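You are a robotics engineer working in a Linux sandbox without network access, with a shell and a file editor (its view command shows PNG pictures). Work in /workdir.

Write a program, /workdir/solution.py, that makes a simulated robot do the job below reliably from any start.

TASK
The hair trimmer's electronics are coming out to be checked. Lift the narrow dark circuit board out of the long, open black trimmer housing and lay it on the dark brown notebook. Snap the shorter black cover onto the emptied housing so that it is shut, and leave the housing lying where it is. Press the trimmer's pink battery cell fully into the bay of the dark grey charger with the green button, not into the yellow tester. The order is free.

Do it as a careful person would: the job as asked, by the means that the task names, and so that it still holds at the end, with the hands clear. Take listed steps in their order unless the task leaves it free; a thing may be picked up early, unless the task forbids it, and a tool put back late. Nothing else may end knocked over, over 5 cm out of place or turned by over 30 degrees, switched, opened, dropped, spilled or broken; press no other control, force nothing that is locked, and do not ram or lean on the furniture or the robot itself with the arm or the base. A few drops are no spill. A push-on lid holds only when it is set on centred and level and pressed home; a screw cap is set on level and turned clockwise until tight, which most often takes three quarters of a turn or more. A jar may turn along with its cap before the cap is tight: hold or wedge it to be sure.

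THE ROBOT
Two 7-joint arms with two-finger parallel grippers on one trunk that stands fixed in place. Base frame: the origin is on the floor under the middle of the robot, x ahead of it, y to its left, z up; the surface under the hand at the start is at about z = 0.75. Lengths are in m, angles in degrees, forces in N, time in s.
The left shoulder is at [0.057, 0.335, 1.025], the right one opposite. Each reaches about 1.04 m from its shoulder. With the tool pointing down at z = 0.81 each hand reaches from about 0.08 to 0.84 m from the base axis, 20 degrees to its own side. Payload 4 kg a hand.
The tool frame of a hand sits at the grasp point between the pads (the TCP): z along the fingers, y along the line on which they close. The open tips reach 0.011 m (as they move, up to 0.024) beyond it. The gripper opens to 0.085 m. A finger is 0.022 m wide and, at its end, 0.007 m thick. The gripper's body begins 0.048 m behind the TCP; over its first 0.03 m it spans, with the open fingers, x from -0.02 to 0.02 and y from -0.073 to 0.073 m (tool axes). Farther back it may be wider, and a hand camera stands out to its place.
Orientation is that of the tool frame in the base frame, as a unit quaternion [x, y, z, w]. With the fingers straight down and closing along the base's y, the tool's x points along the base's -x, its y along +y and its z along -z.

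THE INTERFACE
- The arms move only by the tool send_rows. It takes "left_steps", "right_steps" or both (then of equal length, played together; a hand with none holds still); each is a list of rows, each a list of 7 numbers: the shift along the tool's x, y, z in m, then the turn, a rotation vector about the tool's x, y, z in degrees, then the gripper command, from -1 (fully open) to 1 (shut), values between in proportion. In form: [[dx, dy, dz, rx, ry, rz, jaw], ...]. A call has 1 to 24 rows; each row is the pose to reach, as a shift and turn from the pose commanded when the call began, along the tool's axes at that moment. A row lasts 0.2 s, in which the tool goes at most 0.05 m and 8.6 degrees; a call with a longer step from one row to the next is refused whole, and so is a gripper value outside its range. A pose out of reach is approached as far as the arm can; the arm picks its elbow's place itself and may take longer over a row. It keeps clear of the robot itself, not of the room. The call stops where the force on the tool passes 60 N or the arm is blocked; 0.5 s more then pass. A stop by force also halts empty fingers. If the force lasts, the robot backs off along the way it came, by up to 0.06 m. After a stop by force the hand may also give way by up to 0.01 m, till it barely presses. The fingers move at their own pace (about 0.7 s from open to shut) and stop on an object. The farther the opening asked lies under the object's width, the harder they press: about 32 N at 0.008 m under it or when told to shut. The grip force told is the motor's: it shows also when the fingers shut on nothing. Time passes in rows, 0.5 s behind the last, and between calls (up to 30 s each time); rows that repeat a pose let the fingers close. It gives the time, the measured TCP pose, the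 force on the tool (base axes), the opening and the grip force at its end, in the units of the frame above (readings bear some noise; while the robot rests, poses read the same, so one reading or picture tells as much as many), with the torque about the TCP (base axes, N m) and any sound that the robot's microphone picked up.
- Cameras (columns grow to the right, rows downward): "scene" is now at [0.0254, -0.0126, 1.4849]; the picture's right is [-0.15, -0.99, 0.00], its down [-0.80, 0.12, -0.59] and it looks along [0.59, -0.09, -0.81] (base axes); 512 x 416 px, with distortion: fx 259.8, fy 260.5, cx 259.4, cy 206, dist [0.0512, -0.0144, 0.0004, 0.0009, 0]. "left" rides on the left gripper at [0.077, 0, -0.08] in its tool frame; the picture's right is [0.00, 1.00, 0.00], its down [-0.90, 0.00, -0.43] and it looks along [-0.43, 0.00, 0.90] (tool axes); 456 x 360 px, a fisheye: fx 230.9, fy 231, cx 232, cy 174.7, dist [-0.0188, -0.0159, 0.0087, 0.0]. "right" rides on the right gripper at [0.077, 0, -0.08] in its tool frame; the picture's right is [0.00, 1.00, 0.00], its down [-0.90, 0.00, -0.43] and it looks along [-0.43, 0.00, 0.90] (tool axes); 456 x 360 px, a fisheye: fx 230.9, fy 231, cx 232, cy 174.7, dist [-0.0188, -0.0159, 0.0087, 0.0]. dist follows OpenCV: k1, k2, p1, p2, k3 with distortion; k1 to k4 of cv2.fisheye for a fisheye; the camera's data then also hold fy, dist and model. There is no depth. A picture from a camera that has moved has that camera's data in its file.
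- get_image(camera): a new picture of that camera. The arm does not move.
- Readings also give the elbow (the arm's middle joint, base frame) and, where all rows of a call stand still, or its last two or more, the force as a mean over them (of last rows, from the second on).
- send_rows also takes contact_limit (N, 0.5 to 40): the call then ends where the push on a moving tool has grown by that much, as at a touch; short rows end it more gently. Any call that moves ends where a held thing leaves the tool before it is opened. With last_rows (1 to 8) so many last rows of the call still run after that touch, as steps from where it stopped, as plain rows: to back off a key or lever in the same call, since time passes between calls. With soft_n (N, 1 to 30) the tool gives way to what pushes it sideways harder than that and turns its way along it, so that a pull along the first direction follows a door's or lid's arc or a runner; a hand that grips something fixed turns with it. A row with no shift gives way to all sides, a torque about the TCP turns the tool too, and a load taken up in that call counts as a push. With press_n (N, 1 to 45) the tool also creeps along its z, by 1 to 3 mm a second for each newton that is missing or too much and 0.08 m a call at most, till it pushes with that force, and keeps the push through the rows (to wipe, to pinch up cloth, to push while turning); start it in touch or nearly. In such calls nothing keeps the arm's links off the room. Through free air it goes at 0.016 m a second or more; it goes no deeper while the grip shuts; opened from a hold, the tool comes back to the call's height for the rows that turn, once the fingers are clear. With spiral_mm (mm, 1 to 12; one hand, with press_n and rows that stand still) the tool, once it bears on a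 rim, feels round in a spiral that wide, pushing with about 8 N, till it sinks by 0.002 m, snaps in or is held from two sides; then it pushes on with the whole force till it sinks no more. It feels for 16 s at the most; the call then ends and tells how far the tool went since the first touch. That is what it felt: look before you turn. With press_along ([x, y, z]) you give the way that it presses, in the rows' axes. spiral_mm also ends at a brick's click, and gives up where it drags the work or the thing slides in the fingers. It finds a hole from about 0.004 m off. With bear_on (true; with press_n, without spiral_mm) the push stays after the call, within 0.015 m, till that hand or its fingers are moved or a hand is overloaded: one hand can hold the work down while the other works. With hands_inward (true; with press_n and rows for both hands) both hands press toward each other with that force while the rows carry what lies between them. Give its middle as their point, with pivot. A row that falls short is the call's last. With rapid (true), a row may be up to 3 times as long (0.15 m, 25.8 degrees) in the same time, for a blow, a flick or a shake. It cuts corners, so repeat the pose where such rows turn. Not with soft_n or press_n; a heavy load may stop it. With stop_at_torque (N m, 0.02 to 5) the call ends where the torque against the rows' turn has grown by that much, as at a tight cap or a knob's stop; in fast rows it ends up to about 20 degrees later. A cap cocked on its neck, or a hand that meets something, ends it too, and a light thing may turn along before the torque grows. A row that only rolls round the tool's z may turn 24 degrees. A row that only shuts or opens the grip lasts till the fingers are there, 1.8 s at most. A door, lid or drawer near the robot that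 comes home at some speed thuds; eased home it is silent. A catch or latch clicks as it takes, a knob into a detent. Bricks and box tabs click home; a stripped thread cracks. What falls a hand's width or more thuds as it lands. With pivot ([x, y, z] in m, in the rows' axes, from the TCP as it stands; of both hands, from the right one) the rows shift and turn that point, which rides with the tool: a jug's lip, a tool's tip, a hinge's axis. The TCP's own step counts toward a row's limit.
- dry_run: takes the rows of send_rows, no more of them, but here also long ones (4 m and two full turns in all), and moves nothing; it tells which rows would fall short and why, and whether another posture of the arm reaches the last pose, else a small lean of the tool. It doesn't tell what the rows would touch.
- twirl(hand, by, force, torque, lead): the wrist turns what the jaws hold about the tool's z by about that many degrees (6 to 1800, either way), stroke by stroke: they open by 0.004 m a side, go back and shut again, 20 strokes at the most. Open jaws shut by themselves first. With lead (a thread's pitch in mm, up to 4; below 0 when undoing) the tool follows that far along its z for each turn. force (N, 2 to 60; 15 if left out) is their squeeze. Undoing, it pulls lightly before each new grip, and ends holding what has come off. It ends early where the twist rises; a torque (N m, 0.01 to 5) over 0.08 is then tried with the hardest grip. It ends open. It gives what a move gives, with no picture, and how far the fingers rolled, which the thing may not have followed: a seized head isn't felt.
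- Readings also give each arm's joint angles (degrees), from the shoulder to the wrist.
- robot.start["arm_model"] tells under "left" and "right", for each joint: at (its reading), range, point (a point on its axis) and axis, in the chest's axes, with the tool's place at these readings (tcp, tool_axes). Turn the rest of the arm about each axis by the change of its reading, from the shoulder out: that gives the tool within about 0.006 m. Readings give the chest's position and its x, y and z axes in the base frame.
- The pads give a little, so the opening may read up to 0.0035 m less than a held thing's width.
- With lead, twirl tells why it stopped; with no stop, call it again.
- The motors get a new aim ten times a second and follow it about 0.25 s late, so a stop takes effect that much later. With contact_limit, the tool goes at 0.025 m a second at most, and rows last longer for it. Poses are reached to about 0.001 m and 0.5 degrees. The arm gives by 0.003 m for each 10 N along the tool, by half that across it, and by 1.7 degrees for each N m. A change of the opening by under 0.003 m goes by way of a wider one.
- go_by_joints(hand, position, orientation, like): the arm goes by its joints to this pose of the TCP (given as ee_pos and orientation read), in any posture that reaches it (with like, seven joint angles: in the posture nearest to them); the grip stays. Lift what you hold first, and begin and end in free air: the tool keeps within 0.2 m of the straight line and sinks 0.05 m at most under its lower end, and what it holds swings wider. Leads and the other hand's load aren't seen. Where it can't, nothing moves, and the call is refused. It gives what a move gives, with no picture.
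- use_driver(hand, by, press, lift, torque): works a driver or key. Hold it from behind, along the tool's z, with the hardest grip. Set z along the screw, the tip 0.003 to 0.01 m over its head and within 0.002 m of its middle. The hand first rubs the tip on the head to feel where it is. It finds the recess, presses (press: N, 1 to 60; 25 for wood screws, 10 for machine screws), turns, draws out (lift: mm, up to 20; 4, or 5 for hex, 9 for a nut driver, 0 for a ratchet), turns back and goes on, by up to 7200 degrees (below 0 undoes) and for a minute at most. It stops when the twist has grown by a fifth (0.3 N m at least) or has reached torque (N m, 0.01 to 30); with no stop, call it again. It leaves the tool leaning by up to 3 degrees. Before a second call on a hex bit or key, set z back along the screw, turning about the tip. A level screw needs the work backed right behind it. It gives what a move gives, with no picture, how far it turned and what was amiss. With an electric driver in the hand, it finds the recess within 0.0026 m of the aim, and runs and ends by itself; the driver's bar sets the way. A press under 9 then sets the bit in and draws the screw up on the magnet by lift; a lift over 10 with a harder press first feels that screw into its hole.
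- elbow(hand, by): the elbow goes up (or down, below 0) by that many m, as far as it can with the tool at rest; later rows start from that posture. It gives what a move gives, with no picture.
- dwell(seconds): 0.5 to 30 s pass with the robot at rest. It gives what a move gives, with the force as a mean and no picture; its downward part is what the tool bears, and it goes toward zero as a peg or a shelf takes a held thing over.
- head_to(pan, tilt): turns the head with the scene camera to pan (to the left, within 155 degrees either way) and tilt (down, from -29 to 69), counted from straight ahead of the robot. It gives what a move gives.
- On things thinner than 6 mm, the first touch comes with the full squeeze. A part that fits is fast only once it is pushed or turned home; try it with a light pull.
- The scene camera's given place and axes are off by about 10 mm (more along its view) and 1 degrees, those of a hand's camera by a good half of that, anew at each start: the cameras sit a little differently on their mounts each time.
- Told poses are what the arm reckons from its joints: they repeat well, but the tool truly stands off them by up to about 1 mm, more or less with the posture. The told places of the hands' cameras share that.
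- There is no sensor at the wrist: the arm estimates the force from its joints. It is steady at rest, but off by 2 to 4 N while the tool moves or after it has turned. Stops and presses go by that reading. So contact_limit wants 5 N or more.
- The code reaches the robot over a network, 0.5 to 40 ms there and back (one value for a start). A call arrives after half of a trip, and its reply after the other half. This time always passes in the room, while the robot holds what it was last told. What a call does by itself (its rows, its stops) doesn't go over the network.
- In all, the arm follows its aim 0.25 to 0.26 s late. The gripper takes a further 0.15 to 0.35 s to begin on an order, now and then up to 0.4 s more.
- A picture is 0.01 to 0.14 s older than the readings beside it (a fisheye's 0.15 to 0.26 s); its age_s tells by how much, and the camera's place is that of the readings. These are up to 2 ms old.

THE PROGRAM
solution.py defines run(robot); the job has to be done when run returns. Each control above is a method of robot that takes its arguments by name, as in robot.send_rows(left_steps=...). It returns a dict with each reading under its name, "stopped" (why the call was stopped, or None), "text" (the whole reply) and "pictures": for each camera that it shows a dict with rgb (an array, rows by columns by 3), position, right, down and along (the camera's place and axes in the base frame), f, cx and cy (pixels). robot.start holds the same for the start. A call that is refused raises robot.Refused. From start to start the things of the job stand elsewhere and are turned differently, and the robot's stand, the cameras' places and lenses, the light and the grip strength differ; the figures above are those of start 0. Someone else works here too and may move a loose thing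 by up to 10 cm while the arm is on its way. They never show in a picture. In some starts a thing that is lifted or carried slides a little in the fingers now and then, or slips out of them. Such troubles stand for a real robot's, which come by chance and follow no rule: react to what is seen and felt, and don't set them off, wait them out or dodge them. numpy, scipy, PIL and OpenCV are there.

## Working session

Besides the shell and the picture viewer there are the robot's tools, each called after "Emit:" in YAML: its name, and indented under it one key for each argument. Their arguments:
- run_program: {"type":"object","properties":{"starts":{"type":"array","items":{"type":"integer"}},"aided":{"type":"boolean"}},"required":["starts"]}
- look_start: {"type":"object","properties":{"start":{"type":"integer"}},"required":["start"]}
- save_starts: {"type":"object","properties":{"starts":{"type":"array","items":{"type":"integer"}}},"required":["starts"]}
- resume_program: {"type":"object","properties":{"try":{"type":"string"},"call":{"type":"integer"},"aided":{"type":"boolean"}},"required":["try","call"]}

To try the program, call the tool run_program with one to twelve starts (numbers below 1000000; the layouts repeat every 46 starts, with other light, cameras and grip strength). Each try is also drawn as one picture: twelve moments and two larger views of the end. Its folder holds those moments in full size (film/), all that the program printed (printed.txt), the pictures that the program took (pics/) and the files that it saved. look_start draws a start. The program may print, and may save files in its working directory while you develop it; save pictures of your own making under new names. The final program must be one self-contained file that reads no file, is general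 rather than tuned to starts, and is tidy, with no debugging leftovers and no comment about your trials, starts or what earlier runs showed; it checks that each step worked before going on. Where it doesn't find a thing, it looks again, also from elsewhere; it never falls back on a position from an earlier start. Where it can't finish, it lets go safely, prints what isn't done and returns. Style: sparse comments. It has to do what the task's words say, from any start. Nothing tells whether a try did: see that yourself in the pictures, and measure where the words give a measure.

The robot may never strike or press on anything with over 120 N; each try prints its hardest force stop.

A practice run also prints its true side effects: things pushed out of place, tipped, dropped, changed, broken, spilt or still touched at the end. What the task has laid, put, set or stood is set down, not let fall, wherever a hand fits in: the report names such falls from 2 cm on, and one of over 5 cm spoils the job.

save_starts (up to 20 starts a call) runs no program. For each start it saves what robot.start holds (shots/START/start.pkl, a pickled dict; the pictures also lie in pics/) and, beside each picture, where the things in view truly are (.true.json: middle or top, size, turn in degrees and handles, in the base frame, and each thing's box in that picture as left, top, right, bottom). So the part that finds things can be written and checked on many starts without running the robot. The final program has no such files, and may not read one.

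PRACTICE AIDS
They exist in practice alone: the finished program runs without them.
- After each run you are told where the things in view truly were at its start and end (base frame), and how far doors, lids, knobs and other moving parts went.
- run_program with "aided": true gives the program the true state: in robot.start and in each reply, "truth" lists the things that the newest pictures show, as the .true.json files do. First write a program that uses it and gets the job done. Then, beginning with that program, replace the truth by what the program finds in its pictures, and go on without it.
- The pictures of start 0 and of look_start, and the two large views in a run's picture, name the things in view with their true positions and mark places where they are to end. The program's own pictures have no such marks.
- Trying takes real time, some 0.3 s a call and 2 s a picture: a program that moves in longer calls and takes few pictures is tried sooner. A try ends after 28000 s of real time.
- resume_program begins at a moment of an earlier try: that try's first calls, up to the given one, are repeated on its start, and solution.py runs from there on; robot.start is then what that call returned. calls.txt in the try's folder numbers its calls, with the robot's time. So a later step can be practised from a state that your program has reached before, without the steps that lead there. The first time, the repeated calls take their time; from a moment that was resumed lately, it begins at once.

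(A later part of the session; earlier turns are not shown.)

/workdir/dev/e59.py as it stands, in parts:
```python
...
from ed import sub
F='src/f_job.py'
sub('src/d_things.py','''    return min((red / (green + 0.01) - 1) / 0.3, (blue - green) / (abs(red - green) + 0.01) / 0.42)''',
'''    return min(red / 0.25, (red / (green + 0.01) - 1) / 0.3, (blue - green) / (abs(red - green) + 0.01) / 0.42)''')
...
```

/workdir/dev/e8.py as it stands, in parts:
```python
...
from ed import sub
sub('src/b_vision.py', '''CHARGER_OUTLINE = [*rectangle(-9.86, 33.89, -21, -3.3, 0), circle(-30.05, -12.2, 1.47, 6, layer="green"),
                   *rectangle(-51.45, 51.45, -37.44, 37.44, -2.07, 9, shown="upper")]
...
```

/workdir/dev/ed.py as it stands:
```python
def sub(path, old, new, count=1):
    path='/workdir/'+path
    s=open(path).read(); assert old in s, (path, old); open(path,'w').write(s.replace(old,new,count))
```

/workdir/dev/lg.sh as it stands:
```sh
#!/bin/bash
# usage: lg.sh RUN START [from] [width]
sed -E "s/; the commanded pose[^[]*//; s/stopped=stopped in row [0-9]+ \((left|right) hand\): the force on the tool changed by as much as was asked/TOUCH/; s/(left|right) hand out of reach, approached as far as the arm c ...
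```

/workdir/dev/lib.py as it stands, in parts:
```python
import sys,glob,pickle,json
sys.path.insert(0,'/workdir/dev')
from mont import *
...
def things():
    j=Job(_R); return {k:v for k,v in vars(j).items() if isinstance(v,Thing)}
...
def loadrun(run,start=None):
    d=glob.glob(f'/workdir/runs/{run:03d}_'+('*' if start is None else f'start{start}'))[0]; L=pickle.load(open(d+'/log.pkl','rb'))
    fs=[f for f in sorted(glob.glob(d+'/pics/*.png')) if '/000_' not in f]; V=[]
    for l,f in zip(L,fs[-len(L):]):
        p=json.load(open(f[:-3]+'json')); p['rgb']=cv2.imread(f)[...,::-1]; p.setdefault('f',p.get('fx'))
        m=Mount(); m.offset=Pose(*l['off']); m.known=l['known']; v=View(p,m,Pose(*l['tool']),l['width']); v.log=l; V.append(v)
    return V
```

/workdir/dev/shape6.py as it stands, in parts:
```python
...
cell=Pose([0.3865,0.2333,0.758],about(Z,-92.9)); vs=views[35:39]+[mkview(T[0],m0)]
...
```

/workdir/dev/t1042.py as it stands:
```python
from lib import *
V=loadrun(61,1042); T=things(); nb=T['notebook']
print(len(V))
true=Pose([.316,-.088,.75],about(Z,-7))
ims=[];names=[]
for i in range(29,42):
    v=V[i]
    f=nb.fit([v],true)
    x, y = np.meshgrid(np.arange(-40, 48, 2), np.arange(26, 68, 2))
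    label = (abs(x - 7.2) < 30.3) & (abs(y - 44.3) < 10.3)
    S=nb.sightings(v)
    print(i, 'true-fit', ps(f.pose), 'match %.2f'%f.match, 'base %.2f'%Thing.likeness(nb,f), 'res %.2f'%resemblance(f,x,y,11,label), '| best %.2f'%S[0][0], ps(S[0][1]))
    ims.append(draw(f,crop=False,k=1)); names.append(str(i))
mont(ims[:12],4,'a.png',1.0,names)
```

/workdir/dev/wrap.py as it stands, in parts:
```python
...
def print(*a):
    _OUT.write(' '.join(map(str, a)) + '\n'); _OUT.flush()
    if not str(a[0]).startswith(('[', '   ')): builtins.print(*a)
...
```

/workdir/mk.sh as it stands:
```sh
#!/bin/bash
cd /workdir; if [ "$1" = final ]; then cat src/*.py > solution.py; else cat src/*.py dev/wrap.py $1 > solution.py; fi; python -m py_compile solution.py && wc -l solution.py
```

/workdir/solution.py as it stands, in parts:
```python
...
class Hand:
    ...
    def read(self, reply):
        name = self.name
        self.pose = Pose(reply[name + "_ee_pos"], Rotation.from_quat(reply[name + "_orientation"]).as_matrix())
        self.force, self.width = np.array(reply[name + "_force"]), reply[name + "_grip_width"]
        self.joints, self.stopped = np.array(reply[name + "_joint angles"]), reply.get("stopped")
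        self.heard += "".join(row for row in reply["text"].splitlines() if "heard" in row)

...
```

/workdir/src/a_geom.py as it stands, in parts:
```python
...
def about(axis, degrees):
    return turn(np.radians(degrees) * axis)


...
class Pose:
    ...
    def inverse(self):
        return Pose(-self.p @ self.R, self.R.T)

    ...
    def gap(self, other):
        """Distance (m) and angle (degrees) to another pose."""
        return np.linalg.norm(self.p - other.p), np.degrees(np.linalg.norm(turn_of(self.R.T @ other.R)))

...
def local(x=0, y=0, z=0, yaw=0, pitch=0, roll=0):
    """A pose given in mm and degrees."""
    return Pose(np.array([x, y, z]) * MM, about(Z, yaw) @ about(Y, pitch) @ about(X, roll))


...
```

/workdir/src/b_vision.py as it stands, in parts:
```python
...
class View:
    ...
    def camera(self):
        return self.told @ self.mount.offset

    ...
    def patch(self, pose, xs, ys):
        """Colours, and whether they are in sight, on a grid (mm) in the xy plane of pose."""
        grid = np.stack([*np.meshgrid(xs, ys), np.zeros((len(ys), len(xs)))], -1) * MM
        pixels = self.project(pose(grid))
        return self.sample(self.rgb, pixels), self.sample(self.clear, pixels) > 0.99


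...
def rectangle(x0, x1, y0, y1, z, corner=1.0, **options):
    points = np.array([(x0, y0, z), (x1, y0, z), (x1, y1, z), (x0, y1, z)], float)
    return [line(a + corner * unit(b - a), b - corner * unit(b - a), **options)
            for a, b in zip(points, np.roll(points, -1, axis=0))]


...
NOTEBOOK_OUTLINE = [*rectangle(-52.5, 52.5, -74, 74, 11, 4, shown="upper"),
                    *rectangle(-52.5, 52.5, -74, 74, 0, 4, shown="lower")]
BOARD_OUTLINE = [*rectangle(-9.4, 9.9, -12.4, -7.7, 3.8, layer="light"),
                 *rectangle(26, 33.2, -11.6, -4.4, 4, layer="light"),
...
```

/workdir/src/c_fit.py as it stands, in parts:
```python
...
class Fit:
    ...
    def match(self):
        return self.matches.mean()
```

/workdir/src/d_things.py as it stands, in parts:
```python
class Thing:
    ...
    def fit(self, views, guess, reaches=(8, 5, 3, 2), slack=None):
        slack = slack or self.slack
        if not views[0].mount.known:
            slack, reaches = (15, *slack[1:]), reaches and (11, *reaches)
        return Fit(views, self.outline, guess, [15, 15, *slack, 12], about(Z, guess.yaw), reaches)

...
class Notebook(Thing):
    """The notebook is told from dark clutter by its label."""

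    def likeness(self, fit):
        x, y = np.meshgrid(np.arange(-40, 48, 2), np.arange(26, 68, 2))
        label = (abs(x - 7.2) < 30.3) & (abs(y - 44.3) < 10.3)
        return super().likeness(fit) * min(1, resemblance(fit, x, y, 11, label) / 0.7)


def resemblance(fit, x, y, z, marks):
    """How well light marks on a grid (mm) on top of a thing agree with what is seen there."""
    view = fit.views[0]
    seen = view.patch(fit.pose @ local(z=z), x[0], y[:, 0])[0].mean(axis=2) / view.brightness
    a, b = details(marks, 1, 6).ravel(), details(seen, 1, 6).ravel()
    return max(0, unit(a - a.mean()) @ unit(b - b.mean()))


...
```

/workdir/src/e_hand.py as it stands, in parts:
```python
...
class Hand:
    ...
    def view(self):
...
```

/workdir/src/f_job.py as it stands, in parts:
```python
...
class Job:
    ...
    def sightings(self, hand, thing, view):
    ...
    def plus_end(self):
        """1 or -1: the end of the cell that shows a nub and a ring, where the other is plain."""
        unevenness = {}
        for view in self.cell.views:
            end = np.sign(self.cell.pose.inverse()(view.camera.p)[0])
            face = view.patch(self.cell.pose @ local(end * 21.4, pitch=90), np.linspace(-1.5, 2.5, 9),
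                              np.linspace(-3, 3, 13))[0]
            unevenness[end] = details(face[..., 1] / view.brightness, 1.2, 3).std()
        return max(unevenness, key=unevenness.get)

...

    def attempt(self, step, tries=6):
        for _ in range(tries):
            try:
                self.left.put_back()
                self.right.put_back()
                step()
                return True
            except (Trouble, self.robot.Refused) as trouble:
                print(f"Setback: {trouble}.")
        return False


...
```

```bash
cd /workdir && cat > /tmp/e1.py <<'EOF'
import sys; sys.path.insert(0,'/workdir/dev')
from ed import sub
sub('src/f_job.py','''            end = np.sign(self.cell.pose.inverse()(view.camera.p)[0])
            face = view.patch(self.cell.pose @ local(end * 21.4, pitch=90), np.linspace(-1.5, 2.5, 9),
                              np.linspace(-3, 3, 13))[0]
''','''            pose = self.cell.fit([view], self.cell.pose, (4, 3, 2), (0.5, 0.1, 0.1)).pose
            end = np.sign(pose.inverse()(view.camera.p)[0])
            face = view.patch(pose @ local(end * 21.4, pitch=90), np.arange(-3, 6) / 2, np.arange(-7, 8) / 2)[0]
''')
sub('src/d_things.py','''    """The notebook is told from dark clutter by its label."""

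    def likeness(self, fit):
''','''    """The label tells the notebook from dark clutter, and from the floor where it lies at the bench's edge."""

    def candidates(self, view):
        return super().candidates(view, NOTEBOOK_OUTLINE + NOTEBOOK_LABEL) + super().candidates(view, count=2)

    def likeness(self, fit):
''')
sub('src/d_things.py',"super().likeness(fit) * min(1, resemblance(fit, x, y, 11, label) / 0.7)","super().likeness(fit) * resemblance(fit, x, y, 11, label) / 0.7")
sub('src/b_vision.py','''BOARD_OUTLINE = [''','''NOTEBOOK_LABEL = rectangle(-23.1, 37.5, 34, 54.6, 11, layer="light")
BOARD_OUTLINE = [''')
EOF
python /tmp/e1.py; cd dev; python t1042.py; cat > tnb.py <<'EOF'
from lib import *
import re,os
from multiprocessing import Pool
def one(d):
    run=int(os.path.basename(d)[:3]); start=int(d.split('start')[1])
    rows=[l for l in open(d+'/log.txt') if 'confirm notebook True' in l]
    if not rows: return []
    try: V=loadrun(run,start)
    except Exception as e: return []
    out=[]; nb=things()['notebook']
    for n,l in enumerate((rows[0],rows[-1])):
        m=re.match(r'\[\d+ v(\d+)\].*-> \(([-\d.]+) ([-\d.]+) ([-\d.]+)\) y([-\d.]+) .*\[([\d.]+)',l)
        i=int(m[1]); P=Pose(np.array([float(m[k]) for k in (2,3,4)])/1000,about(Z,float(m[5])))
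        for j in ([i,i-1] if n==0 else [i]):
            S=nb.sightings(V[j]); ok=[l for l,p in S if p.gap(P)[0]<0.012 and p.gap(P)[1]<8]; bad=[l for l,p in S if p.gap(P)[0]>0.03]
            out.append((run,start,j,j==i,round(max(ok+[0]),2),round(max(bad+[0]),2),float(m[6])))
    return out
ds=[d for d in sorted(glob.glob('/workdir/runs/0[45]*')) if os.path.exists(d+'/log.pkl')]
with Pool(2) as p: R=sum(p.map(one,ds),[])
print(len(R))
print('close, lowest',sorted([r for r in R if r[3]],key=lambda r:r[4])[:10])
print('wide, lowest',sorted([r for r in R if not r[3]],key=lambda r:r[4])[:14])
print('false',sorted(R,key=lambda r:-r[5])[:10])
EOF
timeout 560 python tnb.py | sed 's/np.float64//g'
```

```text
66
29 true-fit [316.51, -91.23, 747.0] yaw -6.36 tilt 0.01 match 0.80 base 0.00 res 0.97 | best 0.39 [613.86, -123.63, 746.83] yaw 77.60 tilt 0.00
30 true-fit [316.83, -88.77, 750.27] yaw -6.82 tilt 0.03 match 0.71 base 0.71 res 0.95 | best 0.97 [316.83, -88.77, 750.28] yaw -6.82 tilt 0.03
31 true-fit [316.0, -88.0, 750.0] yaw -7.00 tilt 0.00 match 0.00 base 0.00 res 0.00 | best 0.56 [671.21, -24.56, 747.69] yaw -89.14 tilt 0.00
32 true-fit [319.34, -88.03, 750.76] yaw -6.55 tilt 0.03 match 0.78 base 0.78 res 0.96 | best 1.07 [319.34, -88.03, 750.76] yaw -6.55 tilt 0.03
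33 true-fit [313.49, -88.19, 749.98] yaw -6.48 tilt 0.00 match 1.00 base 0.00 res 0.19 | best 0.37 [662.13, -281.6, 748.72] yaw 97.55 tilt 0.00
34 true-fit [317.95, -90.25, 750.66] yaw -6.71 tilt 0.00 match 1.00 base 0.00 res 0.00 | best 0.35 [673.65, -206.54, 749.32] yaw 85.66 tilt 0.00
35 true-fit [317.07, -87.35, 751.2] yaw -6.61 tilt 0.03 match 0.74 base 0.74 res 0.94 | best 0.99 [317.07, -87.35, 751.2] yaw -6.61 tilt 0.03
36 true-fit [316.7, -88.57, 750.14] yaw -6.65 tilt 0.01 match 0.71 base 0.71 res 0.94 | best 0.96 [316.71, -88.57, 750.15] yaw -6.65 tilt 0.01
37 true-fit [316.0, -88.0, 750.0] yaw -7.00 tilt 0.00 match 0.00 base 0.00 res 0.00 | best 0.57 [671.15, -26.07, 749.82] yaw -89.09 tilt 0.00
38 true-fit [319.59, -88.71, 749.86] yaw -6.65 tilt 0.02 match 0.80 base 0.80 res 0.96 | best 1.09 [319.59, -88.69, 749.88] yaw -6.64 tilt 0.02
39 true-fit [313.16, -88.32, 749.97] yaw -6.49 tilt 0.00 match 1.00 base 0.00 res 0.19 | best 0.33 [729.6, -260.39, 749.63] yaw 125.23 tilt 0.00
40 true-fit [317.65, -90.07, 750.03] yaw -6.70 tilt 0.00 match 1.00 base 0.00 res 0.00 | best 0.40 [636.83, -21.67, 754.83] yaw -89.22 tilt 0.01
41 true-fit [316.93, -87.23, 751.05] yaw -6.60 tilt 0.02 match 0.74 base 0.74 res 0.94 | best 0.99 [316.93, -87.23, 751.05] yaw -6.60 tilt 0.02
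93
close, lowest [(47, 1014, 47, True, (0.0), (0.14), 1.0), (47, 1010, 36, True, (0.11), (0.23), 1.0), (51, 1029, 45, True, (0.11), (0.17), 1.0), (47, 1008, 28, True, (0.2), (0.21), 1.0), (51, 1025, 29, True, (0.25), (0.4), 1.0), (47, 1010, 30, True, (0.26), (0.17), 1.0), (47, 1015, 28, True, (0.31), (0.25), 0.99), (47, 1011, 36, True, (0.33), (0.23), 1.0), (47, 1008, 34, True, (0.34), (0.23), 1.0), (47, 1011, 30, True, (0.35), (0.27), 0.99)]
wide, lowest [(47, 1008, 27, False, np.float32(0.0), (0.33), 1.0), (47, 1016, 32, False, 0, (0.3), 0.98), (47, 1017, 57, False, 0, (0.39), 1.0), (51, 1025, 28, False, 0, (0.16), 1.0), (51, 1029, 38, False, np.float32(0.0), (0.13), 1.0), (57, 1025, 29, False, 0, (0.21), 1.0), (57, 1030, 29, False, 0, (0.2), 1.0), (58, 1018, 36, False, 0, (0.2), 0.83), (58, 1022, 37, False, np.float32(0.0), (0.25), 1.0), (59, 1027, 36, False, 0, (0.4), 1.0), (47, 1010, 29, False, (0.35), (0.18), 1.0), (47, 1014, 29, False, (0.42), (0.19), 1.0), (47, 1015, 27, False, (0.44), (0.38), 0.99), (47, 1011, 29, False, (0.46), (0.2), 0.99)]
false [(59, 1024, 42, True, (1.35), (0.5), 1.0), (47, 1013, 28, False, (1.38), (0.49), 1.0), (47, 1009, 27, False, (1.36), (0.48), 1.0), (51, 1029, 39, True, (0.44), (0.45), 1.0), (58, 1021, 57, False, (1.32), (0.44), 0.99), (51, 1025, 35, True, (0.41), (0.41), 1.0), (57, 1025, 30, True, (1.32), (0.41), 1.0), (59, 1028, 41, True, (1.35), (0.41), 1.0), (51, 1025, 29, True, (0.25), (0.4), 1.0), (59, 1027, 36, False, 0, (0.4), 1.0)]
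```

```bash
cd /workdir/dev && sed -i 's/and p.gap(P)\[1\]<8\]/and min(p.gap(P)[1],180-p.gap(P)[1])<8]/' tnb.py && timeout 560 python tnb.py | sed 's/np.float64//g'
```

```text
93
close, lowest [(57, 1018, 32, True, (1.13), (0.15), 0.83), (57, 1018, 38, True, (1.13), (0.16), 0.83), (51, 1018, 56, True, (1.14), (0.24), 0.61), (57, 1029, 36, True, (1.14), (0.17), 1.0), (57, 1031, 31, True, (1.14), (0.2), 0.83), (58, 1018, 37, True, (1.14), (0.14), 0.83), (58, 1018, 43, True, (1.14), (0.24), 0.83), (47, 1014, 47, True, (1.17), (0.14), 1.0), (51, 1029, 45, True, (1.17), (0.17), 1.0), (57, 1031, 37, True, (1.21), (0.13), 0.89)]
wide, lowest [(47, 1008, 27, False, np.float32(0.0), (0.33), 1.0), (47, 1016, 32, False, 0, (0.3), 0.98), (47, 1017, 57, False, 0, (0.39), 1.0), (51, 1025, 28, False, 0, (0.16), 1.0), (51, 1029, 38, False, np.float32(0.0), (0.13), 1.0), (57, 1025, 29, False, 0, (0.21), 1.0), (57, 1030, 29, False, 0, (0.2), 1.0), (58, 1018, 36, False, 0, (0.2), 0.83), (58, 1022, 37, False, np.float32(0.0), (0.25), 1.0), (59, 1027, 36, False, 0, (0.4), 1.0), (51, 1018, 37, False, (1.17), (0.25), 0.81), (57, 1018, 31, False, (1.18), (0.35), 0.83), (47, 1014, 29, False, (1.32), (0.19), 1.0), (57, 1032, 29, False, (1.32), (0.17), 1.0)]
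false [(59, 1024, 42, True, (1.35), (0.5), 1.0), (47, 1013, 28, False, (1.38), (0.49), 1.0), (47, 1009, 27, False, (1.36), (0.48), 1.0), (51, 1029, 39, True, (1.35), (0.45), 1.0), (58, 1021, 57, False, (1.32), (0.44), 0.99), (51, 1025, 35, True, (1.32), (0.41), 1.0), (57, 1025, 30, True, (1.32), (0.41), 1.0), (59, 1028, 41, True, (1.35), (0.41), 1.0), (51, 1025, 29, True, (1.31), (0.4), 1.0), (59, 1027, 36, False, 0, (0.4), 1.0)]
```

```bash
cd /workdir && ./mk.sh && python -c "import ast;ast.parse(open('solution.py').read())" && awk 'length>120' src/*.py | wc -l
```

```text
1279 solution.py
0
```

Emit:
run_program:
  starts: [1042,1041,30,1021]

```text
start 1042: the program ran to its end; ended at 508 s after 324 calls; force stops 0; side effects: none; picture: runs/062_start1042/film.png
truly, at the start (base frame, m): circuit board middle [0.42, 0.022, 0.76], turned 90.0 degrees; dark notebook middle [0.316, -0.088, 0.755], turned -7.0 degrees; trimmer housing middle [0.42, 0.001, 0.757], turned 90.0 degrees; battery cell middle [0.527, 0.266, 0.757], turned 48.0 degrees; cell charger bay top [0.621, 0.324, 0.774], turned 174.0 degrees; flux brush middle [0.568, -0.103, 0.754], turned -92.0 degrees; flux tin lid middle [0.634, -0.098, 0.768], turned 90.0 degrees; flux tin middle [0.634, -0.098, 0.761], turned 90.0 degrees; cell charger plug middle [0.625, 0.477, 0.806], turned 0.0 degrees; contact cleaner nozzle middle [0.634, -0.366, 0.964], slid to -0.0 (shut 0.0, open 0.003); computer mouse middle [0.635, -0.2, 0.772], turned 174.0 degrees; brass wool pot middle [0.634, -0.018, 0.766], turned 90.0 degrees; cordless soldering iron middle [0.704, -0.05, 0.784], turned 90.0 degrees; stubby screwdriver middle [0.568, -0.26, 0.766], turned 95.0 degrees; soldering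 iron stand middle [0.704, -0.078, 0.77], turned 90.0 degrees; cell charger middle [0.623, 0.341, 0.768], turned 174.0 degrees
truly, at the end (base frame, m): circuit board middle [0.319, -0.09, 0.77], turned 99.0 degrees; dark notebook middle [0.317, -0.088, 0.755], turned -7.0 degrees; trimmer housing middle [0.423, 0.002, 0.757], turned 92.0 degrees; battery cell middle [0.621, 0.324, 0.781], turned 174.0 degrees; cell charger bay top [0.622, 0.324, 0.774], turned 174.0 degrees; contact cleaner nozzle middle [0.634, -0.366, 0.964], slid to -0.0 (shut 0.0, open 0.003); contact cleaner can middle [0.634, -0.358, 0.853], turned 90.0 degrees; stubby screwdriver middle [0.568, -0.26, 0.766], turned 95.0 degrees; cell charger plug middle [0.625, 0.477, 0.806], turned 0.0 degrees; circuit board button middle [0.322, -0.118, 0.766], slid to -0.0 (shut 0.0, open 0.0); cell charger middle [0.623, 0.341, 0.768], turned 174.0 degrees; circuit board spring contact middle [0.319, -0.109, 0.769], slid to -0.0006 (shut -0.001, open 0.002); stiff cleaning brush middle [0.572, -0.532, 0.754], turned 93.0 degrees; clear tape roll middle [0.632, -0.298, 0.762], turned 90.0 degrees; notebook cover middle [0.317, -0.088, 0.761], turned to -0.0 degrees (shut 0.0, open 178.0); computer mouse middle [0.635, -0.2, 0.772], turned 174.0 degrees
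truly, parts that move: contact cleaner nozzle slides from 0 (shut) to 3 (open) mm: -0 at the start, -0 to -0 on the way, -0 at the end; trimmer power button slides from 0 (shut) to 1 (open) mm: -0 at the start, -0 to -0 on the way, -0 at the end; notebook cover turns from 0 (shut) to 178 (open) degrees: -0 at the start, -0 to -0 on the way, -0 at the end; motor spring clip slides from -1 (shut) to 1 (open) mm: -0.6 at the start, -0.6 to -0.6 on the way, -0.6 at the end; circuit board spring contact slides from -1 (shut) to 2 (open) mm: -0.6 at the start, -0.6 to -0.6 on the way, -0.6 at the end; soldering iron button slides from 0 (shut) to 1 (open) mm: -0 at the start, -0 to -0 on the way, -0 at the end; charger button slides from 0 (shut) to 1 (open) mm: -0 at the start, -0 to -0 on the way, -0 at the end; cell charger spring contact slides from -1 (shut) to 2 (open) mm: -0.6 at the start, -0.6 to 0.2 on the way, -0.1 at the end
Setback: the board slipped out of the fingers.
All three steps are done.

start 1041: the program ran to its end; ended at 564 s after 356 calls; force stops 0; side effects: none; picture: runs/062_start1041/film.png
truly, at the start (base frame, m): circuit board middle [0.37, 0.022, 0.76], turned 90.0 degrees; dark notebook middle [0.294, -0.18, 0.755], turned 114.0 degrees; trimmer housing middle [0.37, 0.001, 0.757], turned 90.0 degrees; battery cell middle [0.331, 0.241, 0.757], turned -51.0 degrees; cell charger bay top [0.611, 0.378, 0.774], turned -16.0 degrees; flux brush middle [0.518, -0.103, 0.754], turned -92.0 degrees; flux tin lid middle [0.584, -0.098, 0.768], turned 90.0 degrees; circuit board spring contact middle [0.367, 0.003, 0.759], slid to -0.0006 (shut -0.001, open 0.002); flux tin middle [0.584, -0.098, 0.761], turned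 90.0 degrees; contact cleaner nozzle middle [0.584, -0.366, 0.964], slid to -0.0 (shut 0.0, open 0.003); cell charger plug middle [0.575, 0.477, 0.806], turned 0.0 degrees; computer mouse middle [0.585, -0.2, 0.772], turned 174.0 degrees; brass wool pot middle [0.584, -0.018, 0.766], turned 90.0 degrees; cell charger cord middle [0.532, 0.42, 0.757]; cell charger middle [0.606, 0.362, 0.768], turned -16.0 degrees; notebook cover middle [0.294, -0.18, 0.761], turned to -0.0 degrees (shut 0.0, open 178.0)
truly, at the end (base frame, m): circuit board middle [0.296, -0.183, 0.77], turned 89.0 degrees; dark notebook middle [0.294, -0.18, 0.755], turned 114.0 degrees; trimmer housing middle [0.371, 0.002, 0.757], turned 92.0 degrees; battery cell middle [0.611, 0.379, 0.781], turned -16.0 degrees; cell charger bay top [0.611, 0.379, 0.774], turned -16.0 degrees; contact cleaner nozzle middle [0.584, -0.366, 0.964], slid to -0.0 (shut 0.0, open 0.003); contact cleaner can middle [0.584, -0.358, 0.853], turned 90.0 degrees; cell charger plug middle [0.575, 0.477, 0.806], turned 0.0 degrees; cell charger cord middle [0.532, 0.421, 0.757]; stubby screwdriver middle [0.518, -0.26, 0.766], turned 95.0 degrees; notebook cover middle [0.294, -0.18, 0.761], turned to -0.0 degrees (shut 0.0, open 178.0); stiff cleaning brush middle [0.522, -0.532, 0.754], turned 93.0 degrees; clear tape roll middle [0.582, -0.298, 0.762], turned 90.0 degrees; cell charger middle [0.606, 0.363, 0.768], turned -16.0 degrees; thermal pad blister pack middle [0.62, -0.435, 0.756], turned 78.0 degrees; computer mouse middle [0.585, -0.2, 0.772], turned 174.0 degrees
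truly, parts that move: circuit board spring contact slides from -1 (shut) to 2 (open) mm: -0.6 at the start, -0.6 to -0.6 on the way, -0.6 at the end; contact cleaner nozzle slides from 0 (shut) to 3 (open) mm: -0 at the start, -0 to -0 on the way, -0 at the end; notebook cover turns from 0 (shut) to 178 (open) degrees: -0 at the start, -0 to -0 on the way, -0 at the end; trimmer power button slides from 0 (shut) to 1 (open) mm: -0 at the start, -0 to -0 on the way, -0 at the end; motor spring clip slides from -1 (shut) to 1 (open) mm: -0.6 at the start, -0.6 to -0.6 on the way, -0.6 at the end; soldering iron button slides from 0 (shut) to 1 (open) mm: -0 at the start, -0 to -0 on the way, -0 at the end; charger button slides from 0 (shut) to 1 (open) mm: -0 at the start, -0 to -0 on the way, -0 at the end; cell tester spring contact slides from -1 (shut) to 2 (open) mm: -0.6 at the start, -0.6 to -0.6 on the way, -0.6 at the end
Setback: the cover slipped out of the fingers.
Setback: the cover slipped out of the fingers.
All three steps are done.

start 30: the program ran to its end; ended at 441 s after 289 calls; force stops 0; side effects: none; picture: runs/062_start30/film.png
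truly, at the start (base frame, m): circuit board middle [0.42, 0.022, 0.76], turned 90.0 degrees; dark notebook middle [0.317, -0.088, 0.755], turned -7.0 degrees; trimmer housing middle [0.42, 0.001, 0.757], turned 90.0 degrees; battery cell middle [0.527, 0.266, 0.757], turned 48.0 degrees; cell charger bay top [0.621, 0.324, 0.774], turned 174.0 degrees; trimmer cover middle [0.37, 0.151, 0.758], turned 90.0 degrees; cell charger middle [0.623, 0.341, 0.768], turned 174.0 degrees; cell charger plug middle [0.625, 0.477, 0.806], turned 0.0 degrees; contact cleaner nozzle middle [0.634, -0.366, 0.964], slid to -0.0 (shut 0.0, open 0.003); notebook cover middle [0.317, -0.088, 0.761], turned to -0.0 degrees (shut 0.0, open 178.0); flux brush middle [0.568, -0.103, 0.754], turned -92.0 degrees; flux tin lid middle [0.634, -0.098, 0.768], turned 90.0 degrees; flux tin middle [0.634, -0.098, 0.761], turned 90.0 degrees; brass wool pot middle [0.634, -0.018, 0.766], turned 90.0 degrees; computer mouse middle [0.635, -0.2, 0.772], turned 174.0 degrees; cell charger cord middle [0.678, 0.402, 0.756]
truly, at the end (base frame, m): circuit board middle [0.319, -0.091, 0.77], turned 98.0 degrees; dark notebook middle [0.317, -0.088, 0.755], turned -7.0 degrees; trimmer housing middle [0.42, 0.001, 0.757], turned 91.0 degrees; battery cell middle [0.622, 0.325, 0.781], turned 174.0 degrees; cell charger bay top [0.622, 0.324, 0.774], turned 174.0 degrees; contact cleaner nozzle middle [0.634, -0.366, 0.964], slid to -0.0 (shut 0.0, open 0.003); contact cleaner can middle [0.634, -0.358, 0.853], turned 90.0 degrees; cell charger plug middle [0.625, 0.477, 0.806], turned 0.0 degrees; stubby screwdriver middle [0.568, -0.26, 0.766], turned 95.0 degrees; circuit board button middle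 [0.321, -0.118, 0.766], slid to -0.0 (shut 0.0, open 0.0); circuit board spring contact middle [0.318, -0.11, 0.769], slid to -0.0006 (shut -0.001, open 0.002); cell charger middle [0.624, 0.341, 0.768], turned 174.0 degrees; stiff cleaning brush middle [0.572, -0.532, 0.754], turned 93.0 degrees; clear tape roll middle [0.632, -0.298, 0.762], turned 90.0 degrees; notebook cover middle [0.317, -0.088, 0.761], turned to -0.0 degrees (shut 0.0, open 178.0); computer mouse middle [0.635, -0.2, 0.772], turned 174.0 degrees
truly, parts that move: contact cleaner nozzle slides from 0 (shut) to 3 (open) mm: -0 at the start, -0 to -0 on the way, -0 at the end; notebook cover turns from 0 (shut) to 178 (open) degrees: -0 at the start, -0 to -0 on the way, -0 at the end; motor spring clip slides from -1 (shut) to 1 (open) mm: -0.6 at the start, -0.6 to -0.6 on the way, -0.6 at the end; trimmer power button slides from 0 (shut) to 1 (open) mm: -0 at the start, -0 to -0 on the way, -0 at the end; circuit board spring contact slides from -1 (shut) to 2 (open) mm: -0.6 at the start, -0.6 to -0.6 on the way, -0.6 at the end; charger button slides from 0 (shut) to 1 (open) mm: -0 at the start, -0 to -0 on the way, -0 at the end; cell charger spring contact slides from -1 (shut) to 2 (open) mm: -0.6 at the start, -0.6 to 0.1 on the way, -0 at the end; cell tester spring contact slides from -1 (shut) to 2 (open) mm: -0.6 at the start, -0.6 to -0.6 on the way, -0.6 at the end
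All three steps are done.

start 1021: the program ran to its end; ended at 499 s after 324 calls; force stops 0; side effects: none; picture: runs/062_start1021/film.png
truly, at the start (base frame, m): circuit board middle [0.47, 0.022, 0.76], turned 90.0 degrees; dark notebook middle [0.409, -0.304, 0.755], turned -136.0 degrees; trimmer housing middle [0.47, 0.001, 0.757], turned 90.0 degrees; battery cell middle [0.485, 0.113, 0.757], turned -115.0 degrees; cell charger bay top [0.682, 0.295, 0.774], turned -21.0 degrees; flux brush middle [0.618, -0.103, 0.754], turned -92.0 degrees; flux tin lid middle [0.684, -0.098, 0.768], turned 90.0 degrees; contact cleaner nozzle middle [0.684, -0.366, 0.964], slid to -0.0 (shut 0.0, open 0.003); flux tin middle [0.684, -0.098, 0.761], turned 90.0 degrees; computer mouse middle [0.685, -0.2, 0.772], turned 174.0 degrees; stubby screwdriver middle [0.618, -0.26, 0.766], turned 95.0 degrees; brass wool pot middle [0.684, -0.018, 0.766], turned 90.0 degrees; trimmer cover middle [0.42, 0.151, 0.758], turned 90.0 degrees; cordless soldering iron middle [0.754, -0.05, 0.784], turned 90.0 degrees; contact cleaner can middle [0.684, -0.358, 0.853], turned 90.0 degrees; notebook cover middle [0.409, -0.304, 0.761], turned to -0.0 degrees (shut 0.0, open 178.0)
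truly, at the end (base frame, m): circuit board middle [0.409, -0.307, 0.77], turned 60.0 degrees; dark notebook middle [0.409, -0.304, 0.755], turned -136.0 degrees; trimmer housing middle [0.469, 0.005, 0.757], turned 89.0 degrees; battery cell middle [0.682, 0.295, 0.781], turned -21.0 degrees; cell charger bay top [0.682, 0.296, 0.774], turned -21.0 degrees; notebook cover middle [0.409, -0.304, 0.761], turned to -0.0 degrees (shut 0.0, open 178.0); contact cleaner nozzle middle [0.684, -0.366, 0.964], slid to -0.0 (shut 0.0, open 0.003); contact cleaner can middle [0.684, -0.358, 0.853], turned 90.0 degrees; cell charger cord middle [0.635, 0.391, 0.758]; stubby screwdriver middle [0.618, -0.26, 0.766], turned 95.0 degrees; cell charger plug middle [0.675, 0.477, 0.806], turned 0.0 degrees; stiff cleaning brush middle [0.622, -0.532, 0.754], turned 93.0 degrees; cell charger middle [0.676, 0.28, 0.768], turned -21.0 degrees; clear tape roll middle [0.682, -0.298, 0.762], turned 90.0 degrees
truly, parts that move: contact cleaner nozzle slides from 0 (shut) to 3 (open) mm: -0 at the start, -0 to -0 on the way, -0 at the end; notebook cover turns from 0 (shut) to 178 (open) degrees: -0 at the start, -0 to -0 on the way, -0 at the end; trimmer power button slides from 0 (shut) to 1 (open) mm: -0 at the start, -0 to -0 on the way, -0 at the end; motor spring clip slides from -1 (shut) to 1 (open) mm: -0.6 at the start, -0.6 to -0.6 on the way, -0.6 at the end; circuit board spring contact slides from -1 (shut) to 2 (open) mm: -0.6 at the start, -0.6 to -0.6 on the way, -0.6 at the end; charger button slides from 0 (shut) to 1 (open) mm: -0 at the start, -0 to -0 on the way, -0 at the end; soldering iron button slides from 0 (shut) to 1 (open) mm: -0 at the start, -0 to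 -0 on the way, -0 at the end; cell tester spring contact slides from -1 (shut) to 2 (open) mm: -0.6 at the start, -0.6 to -0.6 on the way, -0.6 at the end
Setback: the board slipped out of the fingers.
All three steps are done.
```

View /workdir/runs/062_start1042/film.png

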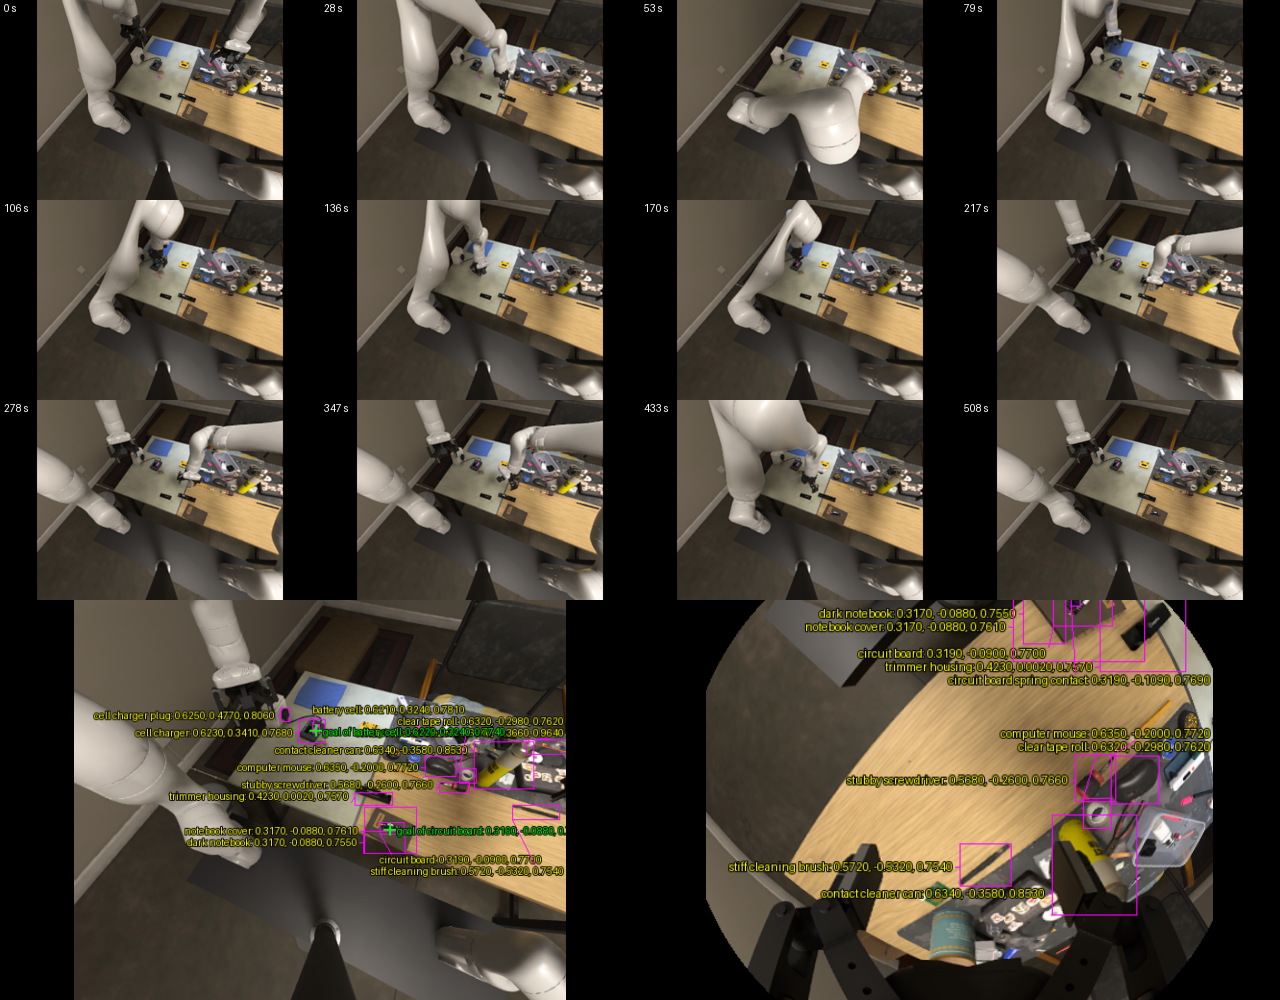

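```bash
cd /workdir && dev/lg.sh 062 1042 20 170; echo; dev/lg.sh 062 1041 | grep -A40 "confirm cover" | cut -c1-170 | head -60
```

```text
   misfit cell 0.3 2.2 (0.0 -0.3 2.2) r[0.0, -0.1, -0.1]
[145 v22] unwind right [-30.4, 0.8, -20.7, 105.1, 0.2, 74.2, 146.2]
[149 v23] confirm housing True from (419.2 1.9 751.3) y90.2 t0.1 -> (422.6 1.3 746.0) y90.9 t0.0 [0.99, 0.99, 0.74]
[175 v29] calibrate right (0.2 -2.4 -4.9) r[-0.7, 0.0, 0.6] housing (419.7 2.1 750.1) y90.7 t0.0 m[0.93, 0.77, 0.76, 0.97, 0.75, 0.83] sh0.75 sw-0.16
[179 v30] confirm notebook True from (318.7 -85.8 750.4) y-7.4 t0.0 -> (317.3 -87.2 750.7) y-7.1 t0.0 [1.0, 0.31, 0.17]
[183 v31] confirm board True from (419.4 26.6 752.1) y90.7 t0.0 -> (419.5 26.7 752.5) y90.4 t0.5 [0.87, 0.87, 0.28]
[195 v33]    settle board (419.3 26.4 751.7) y90.8 t0.3 m[0.96, 0.92] sh0.12
[200 v34]    settle board (419.4 26.5 752.1) y90.8 t0.2 m[0.96, 0.92, 0.76] sh0.23
[204 v34] pick board w0.0481 j [29.0, 46.0, -26.0, 92.0, 25.0, 47.0, 116.0]
[206 v34]    right stopped=stopped in row 3 (right hand): the held thing left the tool[] at (403.9 10.3 803.9) y1.6 t0.6 j [28.0, 44.0, -26.0, 96.0, 25.0, 47.0, 116.0]
[206 v34] send FAILED the board slipped out of the fingers
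Setback: the board slipped out of the fingers.
[207 v34] unwind right [28.0, 44.1, -26.5, 95.9, 25.0, 46.6, 115.9]
[212 v35] confirm notebook True from (317.3 -87.2 750.7) y-7.1 t0.0 -> (317.3 -87.0 750.4) y-7.0 t0.0 [1.0, 1.0, 0.6]
[216 v36] confirm board True from (404.3 10.1 752.0) y91.4 t0.0 -> (421.0 26.8 753.1) y91.1 t0.5 [0.81, 0.76, 0.72]
[228 v38]    settle board (421.2 27.0 751.7) y91.7 t0.4 m[0.96, 0.99] sh0.15
[233 v39]    settle board (421.1 27.1 752.1) y91.7 t0.4 m[0.97, 0.98, 0.79] sh0.25
[237 v39] pick board w0.0481 j [29.0, 46.0, -26.0, 92.0, 25.0, 47.0, 117.0]
[241 v40]    grip board (0.3 0.9 32.7) r[-5.2, -5.0, 89.8] m0.62 w0.0476
[241 v40]    settle notebook (316.8 -86.9 751.1) y-7.1 t0.2 m[0.74, 0.9] sh0.47
[242 v40]    right TOUCH[] at (317.6 -86.8 795.7) y8.8 t1.5 j [21.0, 35.0, -29.0, 121.0, 29.0, 32.0, 118.0]
[244 v40] lay_down goal (320.8 -87.2 794.6) y8.7 t6.3
[248 v41] confirm notebook True from (316.8 -86.9 751.1) y-7.1 t0.2 -> (317.3 -86.9 750.7) y-7.1 t0.0 [0.92, 0.92, 0.29]
[251 v42] confirm board True from (316.3 -85.9 763.0) y98.7 t5.0 -> (318.8 -85.9 760.6) y99.0 t2.0 [0.79, 0.73, 0.34]
[253 v42] unwind left [18.3, -0.6, 27.9, 106.5, 0.3, 73.9, 146.0]
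[257 v43] confirm housing True from (419.7 2.1 750.1) y90.7 t0.0 -> (422.8 1.6 750.8) y90.8 t0.0 [0.98, 0.98, 0.72]
[268 v45]    settle housing (421.6 2.3 750.5) y92.2 t0.0 m[0.86, 0.76] sh0.41
[273 v46] confirm cover True from (372.0 152.2 754.8) y89.9 t3.5 -> (370.3 151.1 755.8) y89.6 t4.7 [1.24, 1.24, 0.42]
[285 v48]    settle cover (369.2 151.0 755.8) y89.7 t4.8 m[0.82, 1.0] sh0.39
[290 v49]    settle cover (369.4 150.8 755.7) y89.7 t4.5 m[0.82, 1.0, 1.0] sh0.50
[294 v49] pick cover w0.0324 j [42.0, 31.0, 22.0, 125.0, -33.0, 28.0, 96.0]
[298 v50]    grip cover (-0.4 0.3 24.8) r[0.1, -0.4, -0.6] m1.00 w0.0324
[298 v50]    settle housing (421.4 2.1 750.5) y91.4 t0.0 m[0.69, 0.8, 0.98] sh0.58
[305 v50]    left stopped=None ['heard: snap'] at (421.6 23.4 790.4) y91.9 t0.7 j [58.0, 43.0, 28.0, 101.0, -28.0, 42.0, 73.0]
[309 v50] press short 1.3 heard 'heard: snap'  792.3:0 792.1:2 791.4:6 791.1:8 790.7:10 790.4:12 790.3:15 790.3:17 789.9:20
[323 v52]    settle cover (420.8 25.1 765.0) y91.9 t0.2 m[0.76, 0.85] sh0.42
   misfit cover 1.1 1.4 (1.0 0.0 1.3) r[-0.1, -0.2, 0.5]
All three steps are done.

[242 v42] confirm cover True from (318.2 151.0 749.9) y90.1 t4.0 -> (320.1 150.6 755.2) y91.0 t4.8 [1.2, 1.2, 0.39]
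[254 v44]    settle cover (320.4 150.0 755.0) y90.9 t5.2 m[0.82, 1.0] sh0.07
[259 v45]    settle cover (320.3 150.1 755.0) y90.9 t5.1 m[0.82, 1.0, 1.0] sh0.27
[263 v45] pick cover w0.0324 j [36.0, 27.0, 8.0, 133.0, -25.0, 20.0, 84.0]
[265 v45]    left stopped=stopped in row 7 (left hand): the held thing left the tool[] at (355.0 63.5 801.9) y92.2 t1.5 j [54.0, 33.0, 18.0, 116.0, -21.0, 33.0, 67.0]
[265 v45] send FAILED the cover slipped out of the fingers
Setback: the cover slipped out of the fingers.
[266 v45] unwind left [54.0, 33.3, 18.1, 116.1, -20.8, 32.7, 66.7]
[277 v47] confirm cover True from (355.0 62.8 754.5) y92.3 t5.0 -> (324.6 145.3 755.2) y94.1 t4.5 [1.23, 1.23, 1.17]
[289 v49]    settle cover (325.3 144.5 755.2) y93.8 t5.5 m[0.83, 1.0] sh0.13
[294 v50]    settle cover (325.2 144.6 755.2) y93.8 t5.0 m[0.83, 1.0, 1.0] sh0.35
[298 v50] send FAILED the cover slipped out of the fingers
[298 v50] pick FAILED the cover slipped out of the fingers
Setback: the cover slipped out of the fingers.
[299 v50]    right stopped=stopped in row 2 (left hand): the held thing left the tool[] at (360.0 -380.0 1049.9) y-43.7 t0.1 j [-8.0, 0.0, 2.0, 106.0, -0.0, 74.0, 146.0]
[299 v50] unwind left [40.6, 27.6, 13.1, 131.9, -29.4, 21.0, 84.9]
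[305 v51] confirm cover True from (325.4 144.2 754.5) y93.8 t5.0 -> (326.5 143.8 755.7) y95.1 t3.7 [1.22, 1.22, 1.22]
[317 v53]    settle cover (327.8 142.7 755.5) y94.6 t5.2 m[0.84, 1.0] sh0.07
[322 v54]    settle cover (327.7 142.7 755.4) y94.6 t5.0 m[0.84, 1.0, 1.0] sh0.19
[326 v54] pick cover w0.0324 j [42.0, 28.0, 15.0, 132.0, -32.0, 21.0, 86.0]
[330 v55]    grip cover (-0.8 0.4 25.6) r[0.2, -0.7, 0.3] m1.00 w0.0324
[330 v55]    settle housing (371.2 1.8 750.7) y92.6 t0.1 m[0.75, 0.93, 0.97] sh0.31
[338 v55]    left stopped=None ['heard: snap'] at (371.0 22.8 789.8) y92.3 t1.0 j [60.0, 39.0, 24.0, 109.0, -27.0, 37.0, 68.0]
[341 v55] press short -0.0 heard 'heard: snap'  793.1:2 791.6:2 791.2:7 791.1:8 790.9:10 790.8:13 789.8:15 789.7:17 789.6:21
[355 v57]    settle cover (370.5 22.8 765.4) y92.8 t0.6 m[0.76, 0.92] sh0.31
   misfit cover 1.1 1.9 (-1.0 -0.3 1.4) r[0.1, 0.6, 0.1]
All three steps are done.
```

```bash
cd /workdir && sed -i 's/def attempt(self, step, tries=6)/def attempt(self, step, tries=8)/' src/f_job.py && ./mk.sh final && rm -rf keep/src_063 && cp -r src keep/src_063 && cp solution.py keep/solution_063.py && python -m pyflakes solution.py; awk 'length>120' solution.py | wc -l; grep -n "open(\|pickle\|truth\|log.txt" solution.py; grep -n "#" solution.py | cut -c1-130
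```

```text
1211 solution.py
0
26:# ---------------------------------------------------------------- geometry
94:# ---------------------------------------------------------------- pictures
176:# ---------------------------------------------------------------- outlines of the things (mm)
188:        # A wall's upper edge stands against the ground when seen from behind, its lower edge from the front.
226:        # The sleeve ends at the outline, or at the metal where the end face is in sight.
234:    # Seen at a slant, a far rim is hidden by its bevel.
265:# ---------------------------------------------------------------- fitting outlines to pictures
294:        # Edges on the ground blur into the shadow.
298:            # A gleaming rim makes a double step, whose darker half lies inside the true outline.
326:        # Unknowns: the pose, the camera's mount, a swelling of all outlines, and a small shift of each view.
527:# ---------------------------------------------------------------- the arms
575:            # In free air the readings tell where the arm really aims.
736:# ---------------------------------------------------------------- the job
778:    # ------------------------------------------------------------ looking
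878:    # ------------------------------------------------------------ handling
940:    # ------------------------------------------------------------ the cell
1000:            # The cell goes in most easily a little toward the spring.
1039:            # Face down it rests on its bay, which raises that side.
1106:    # ------------------------------------------------------------ the board
1147:    # ------------------------------------------------------------ the cover
1172:            # A higher hold keeps the fingers off the housing underneath.
1187:    # ------------------------------------------------------------ trying again
python3.13: No module named pyflakes
```

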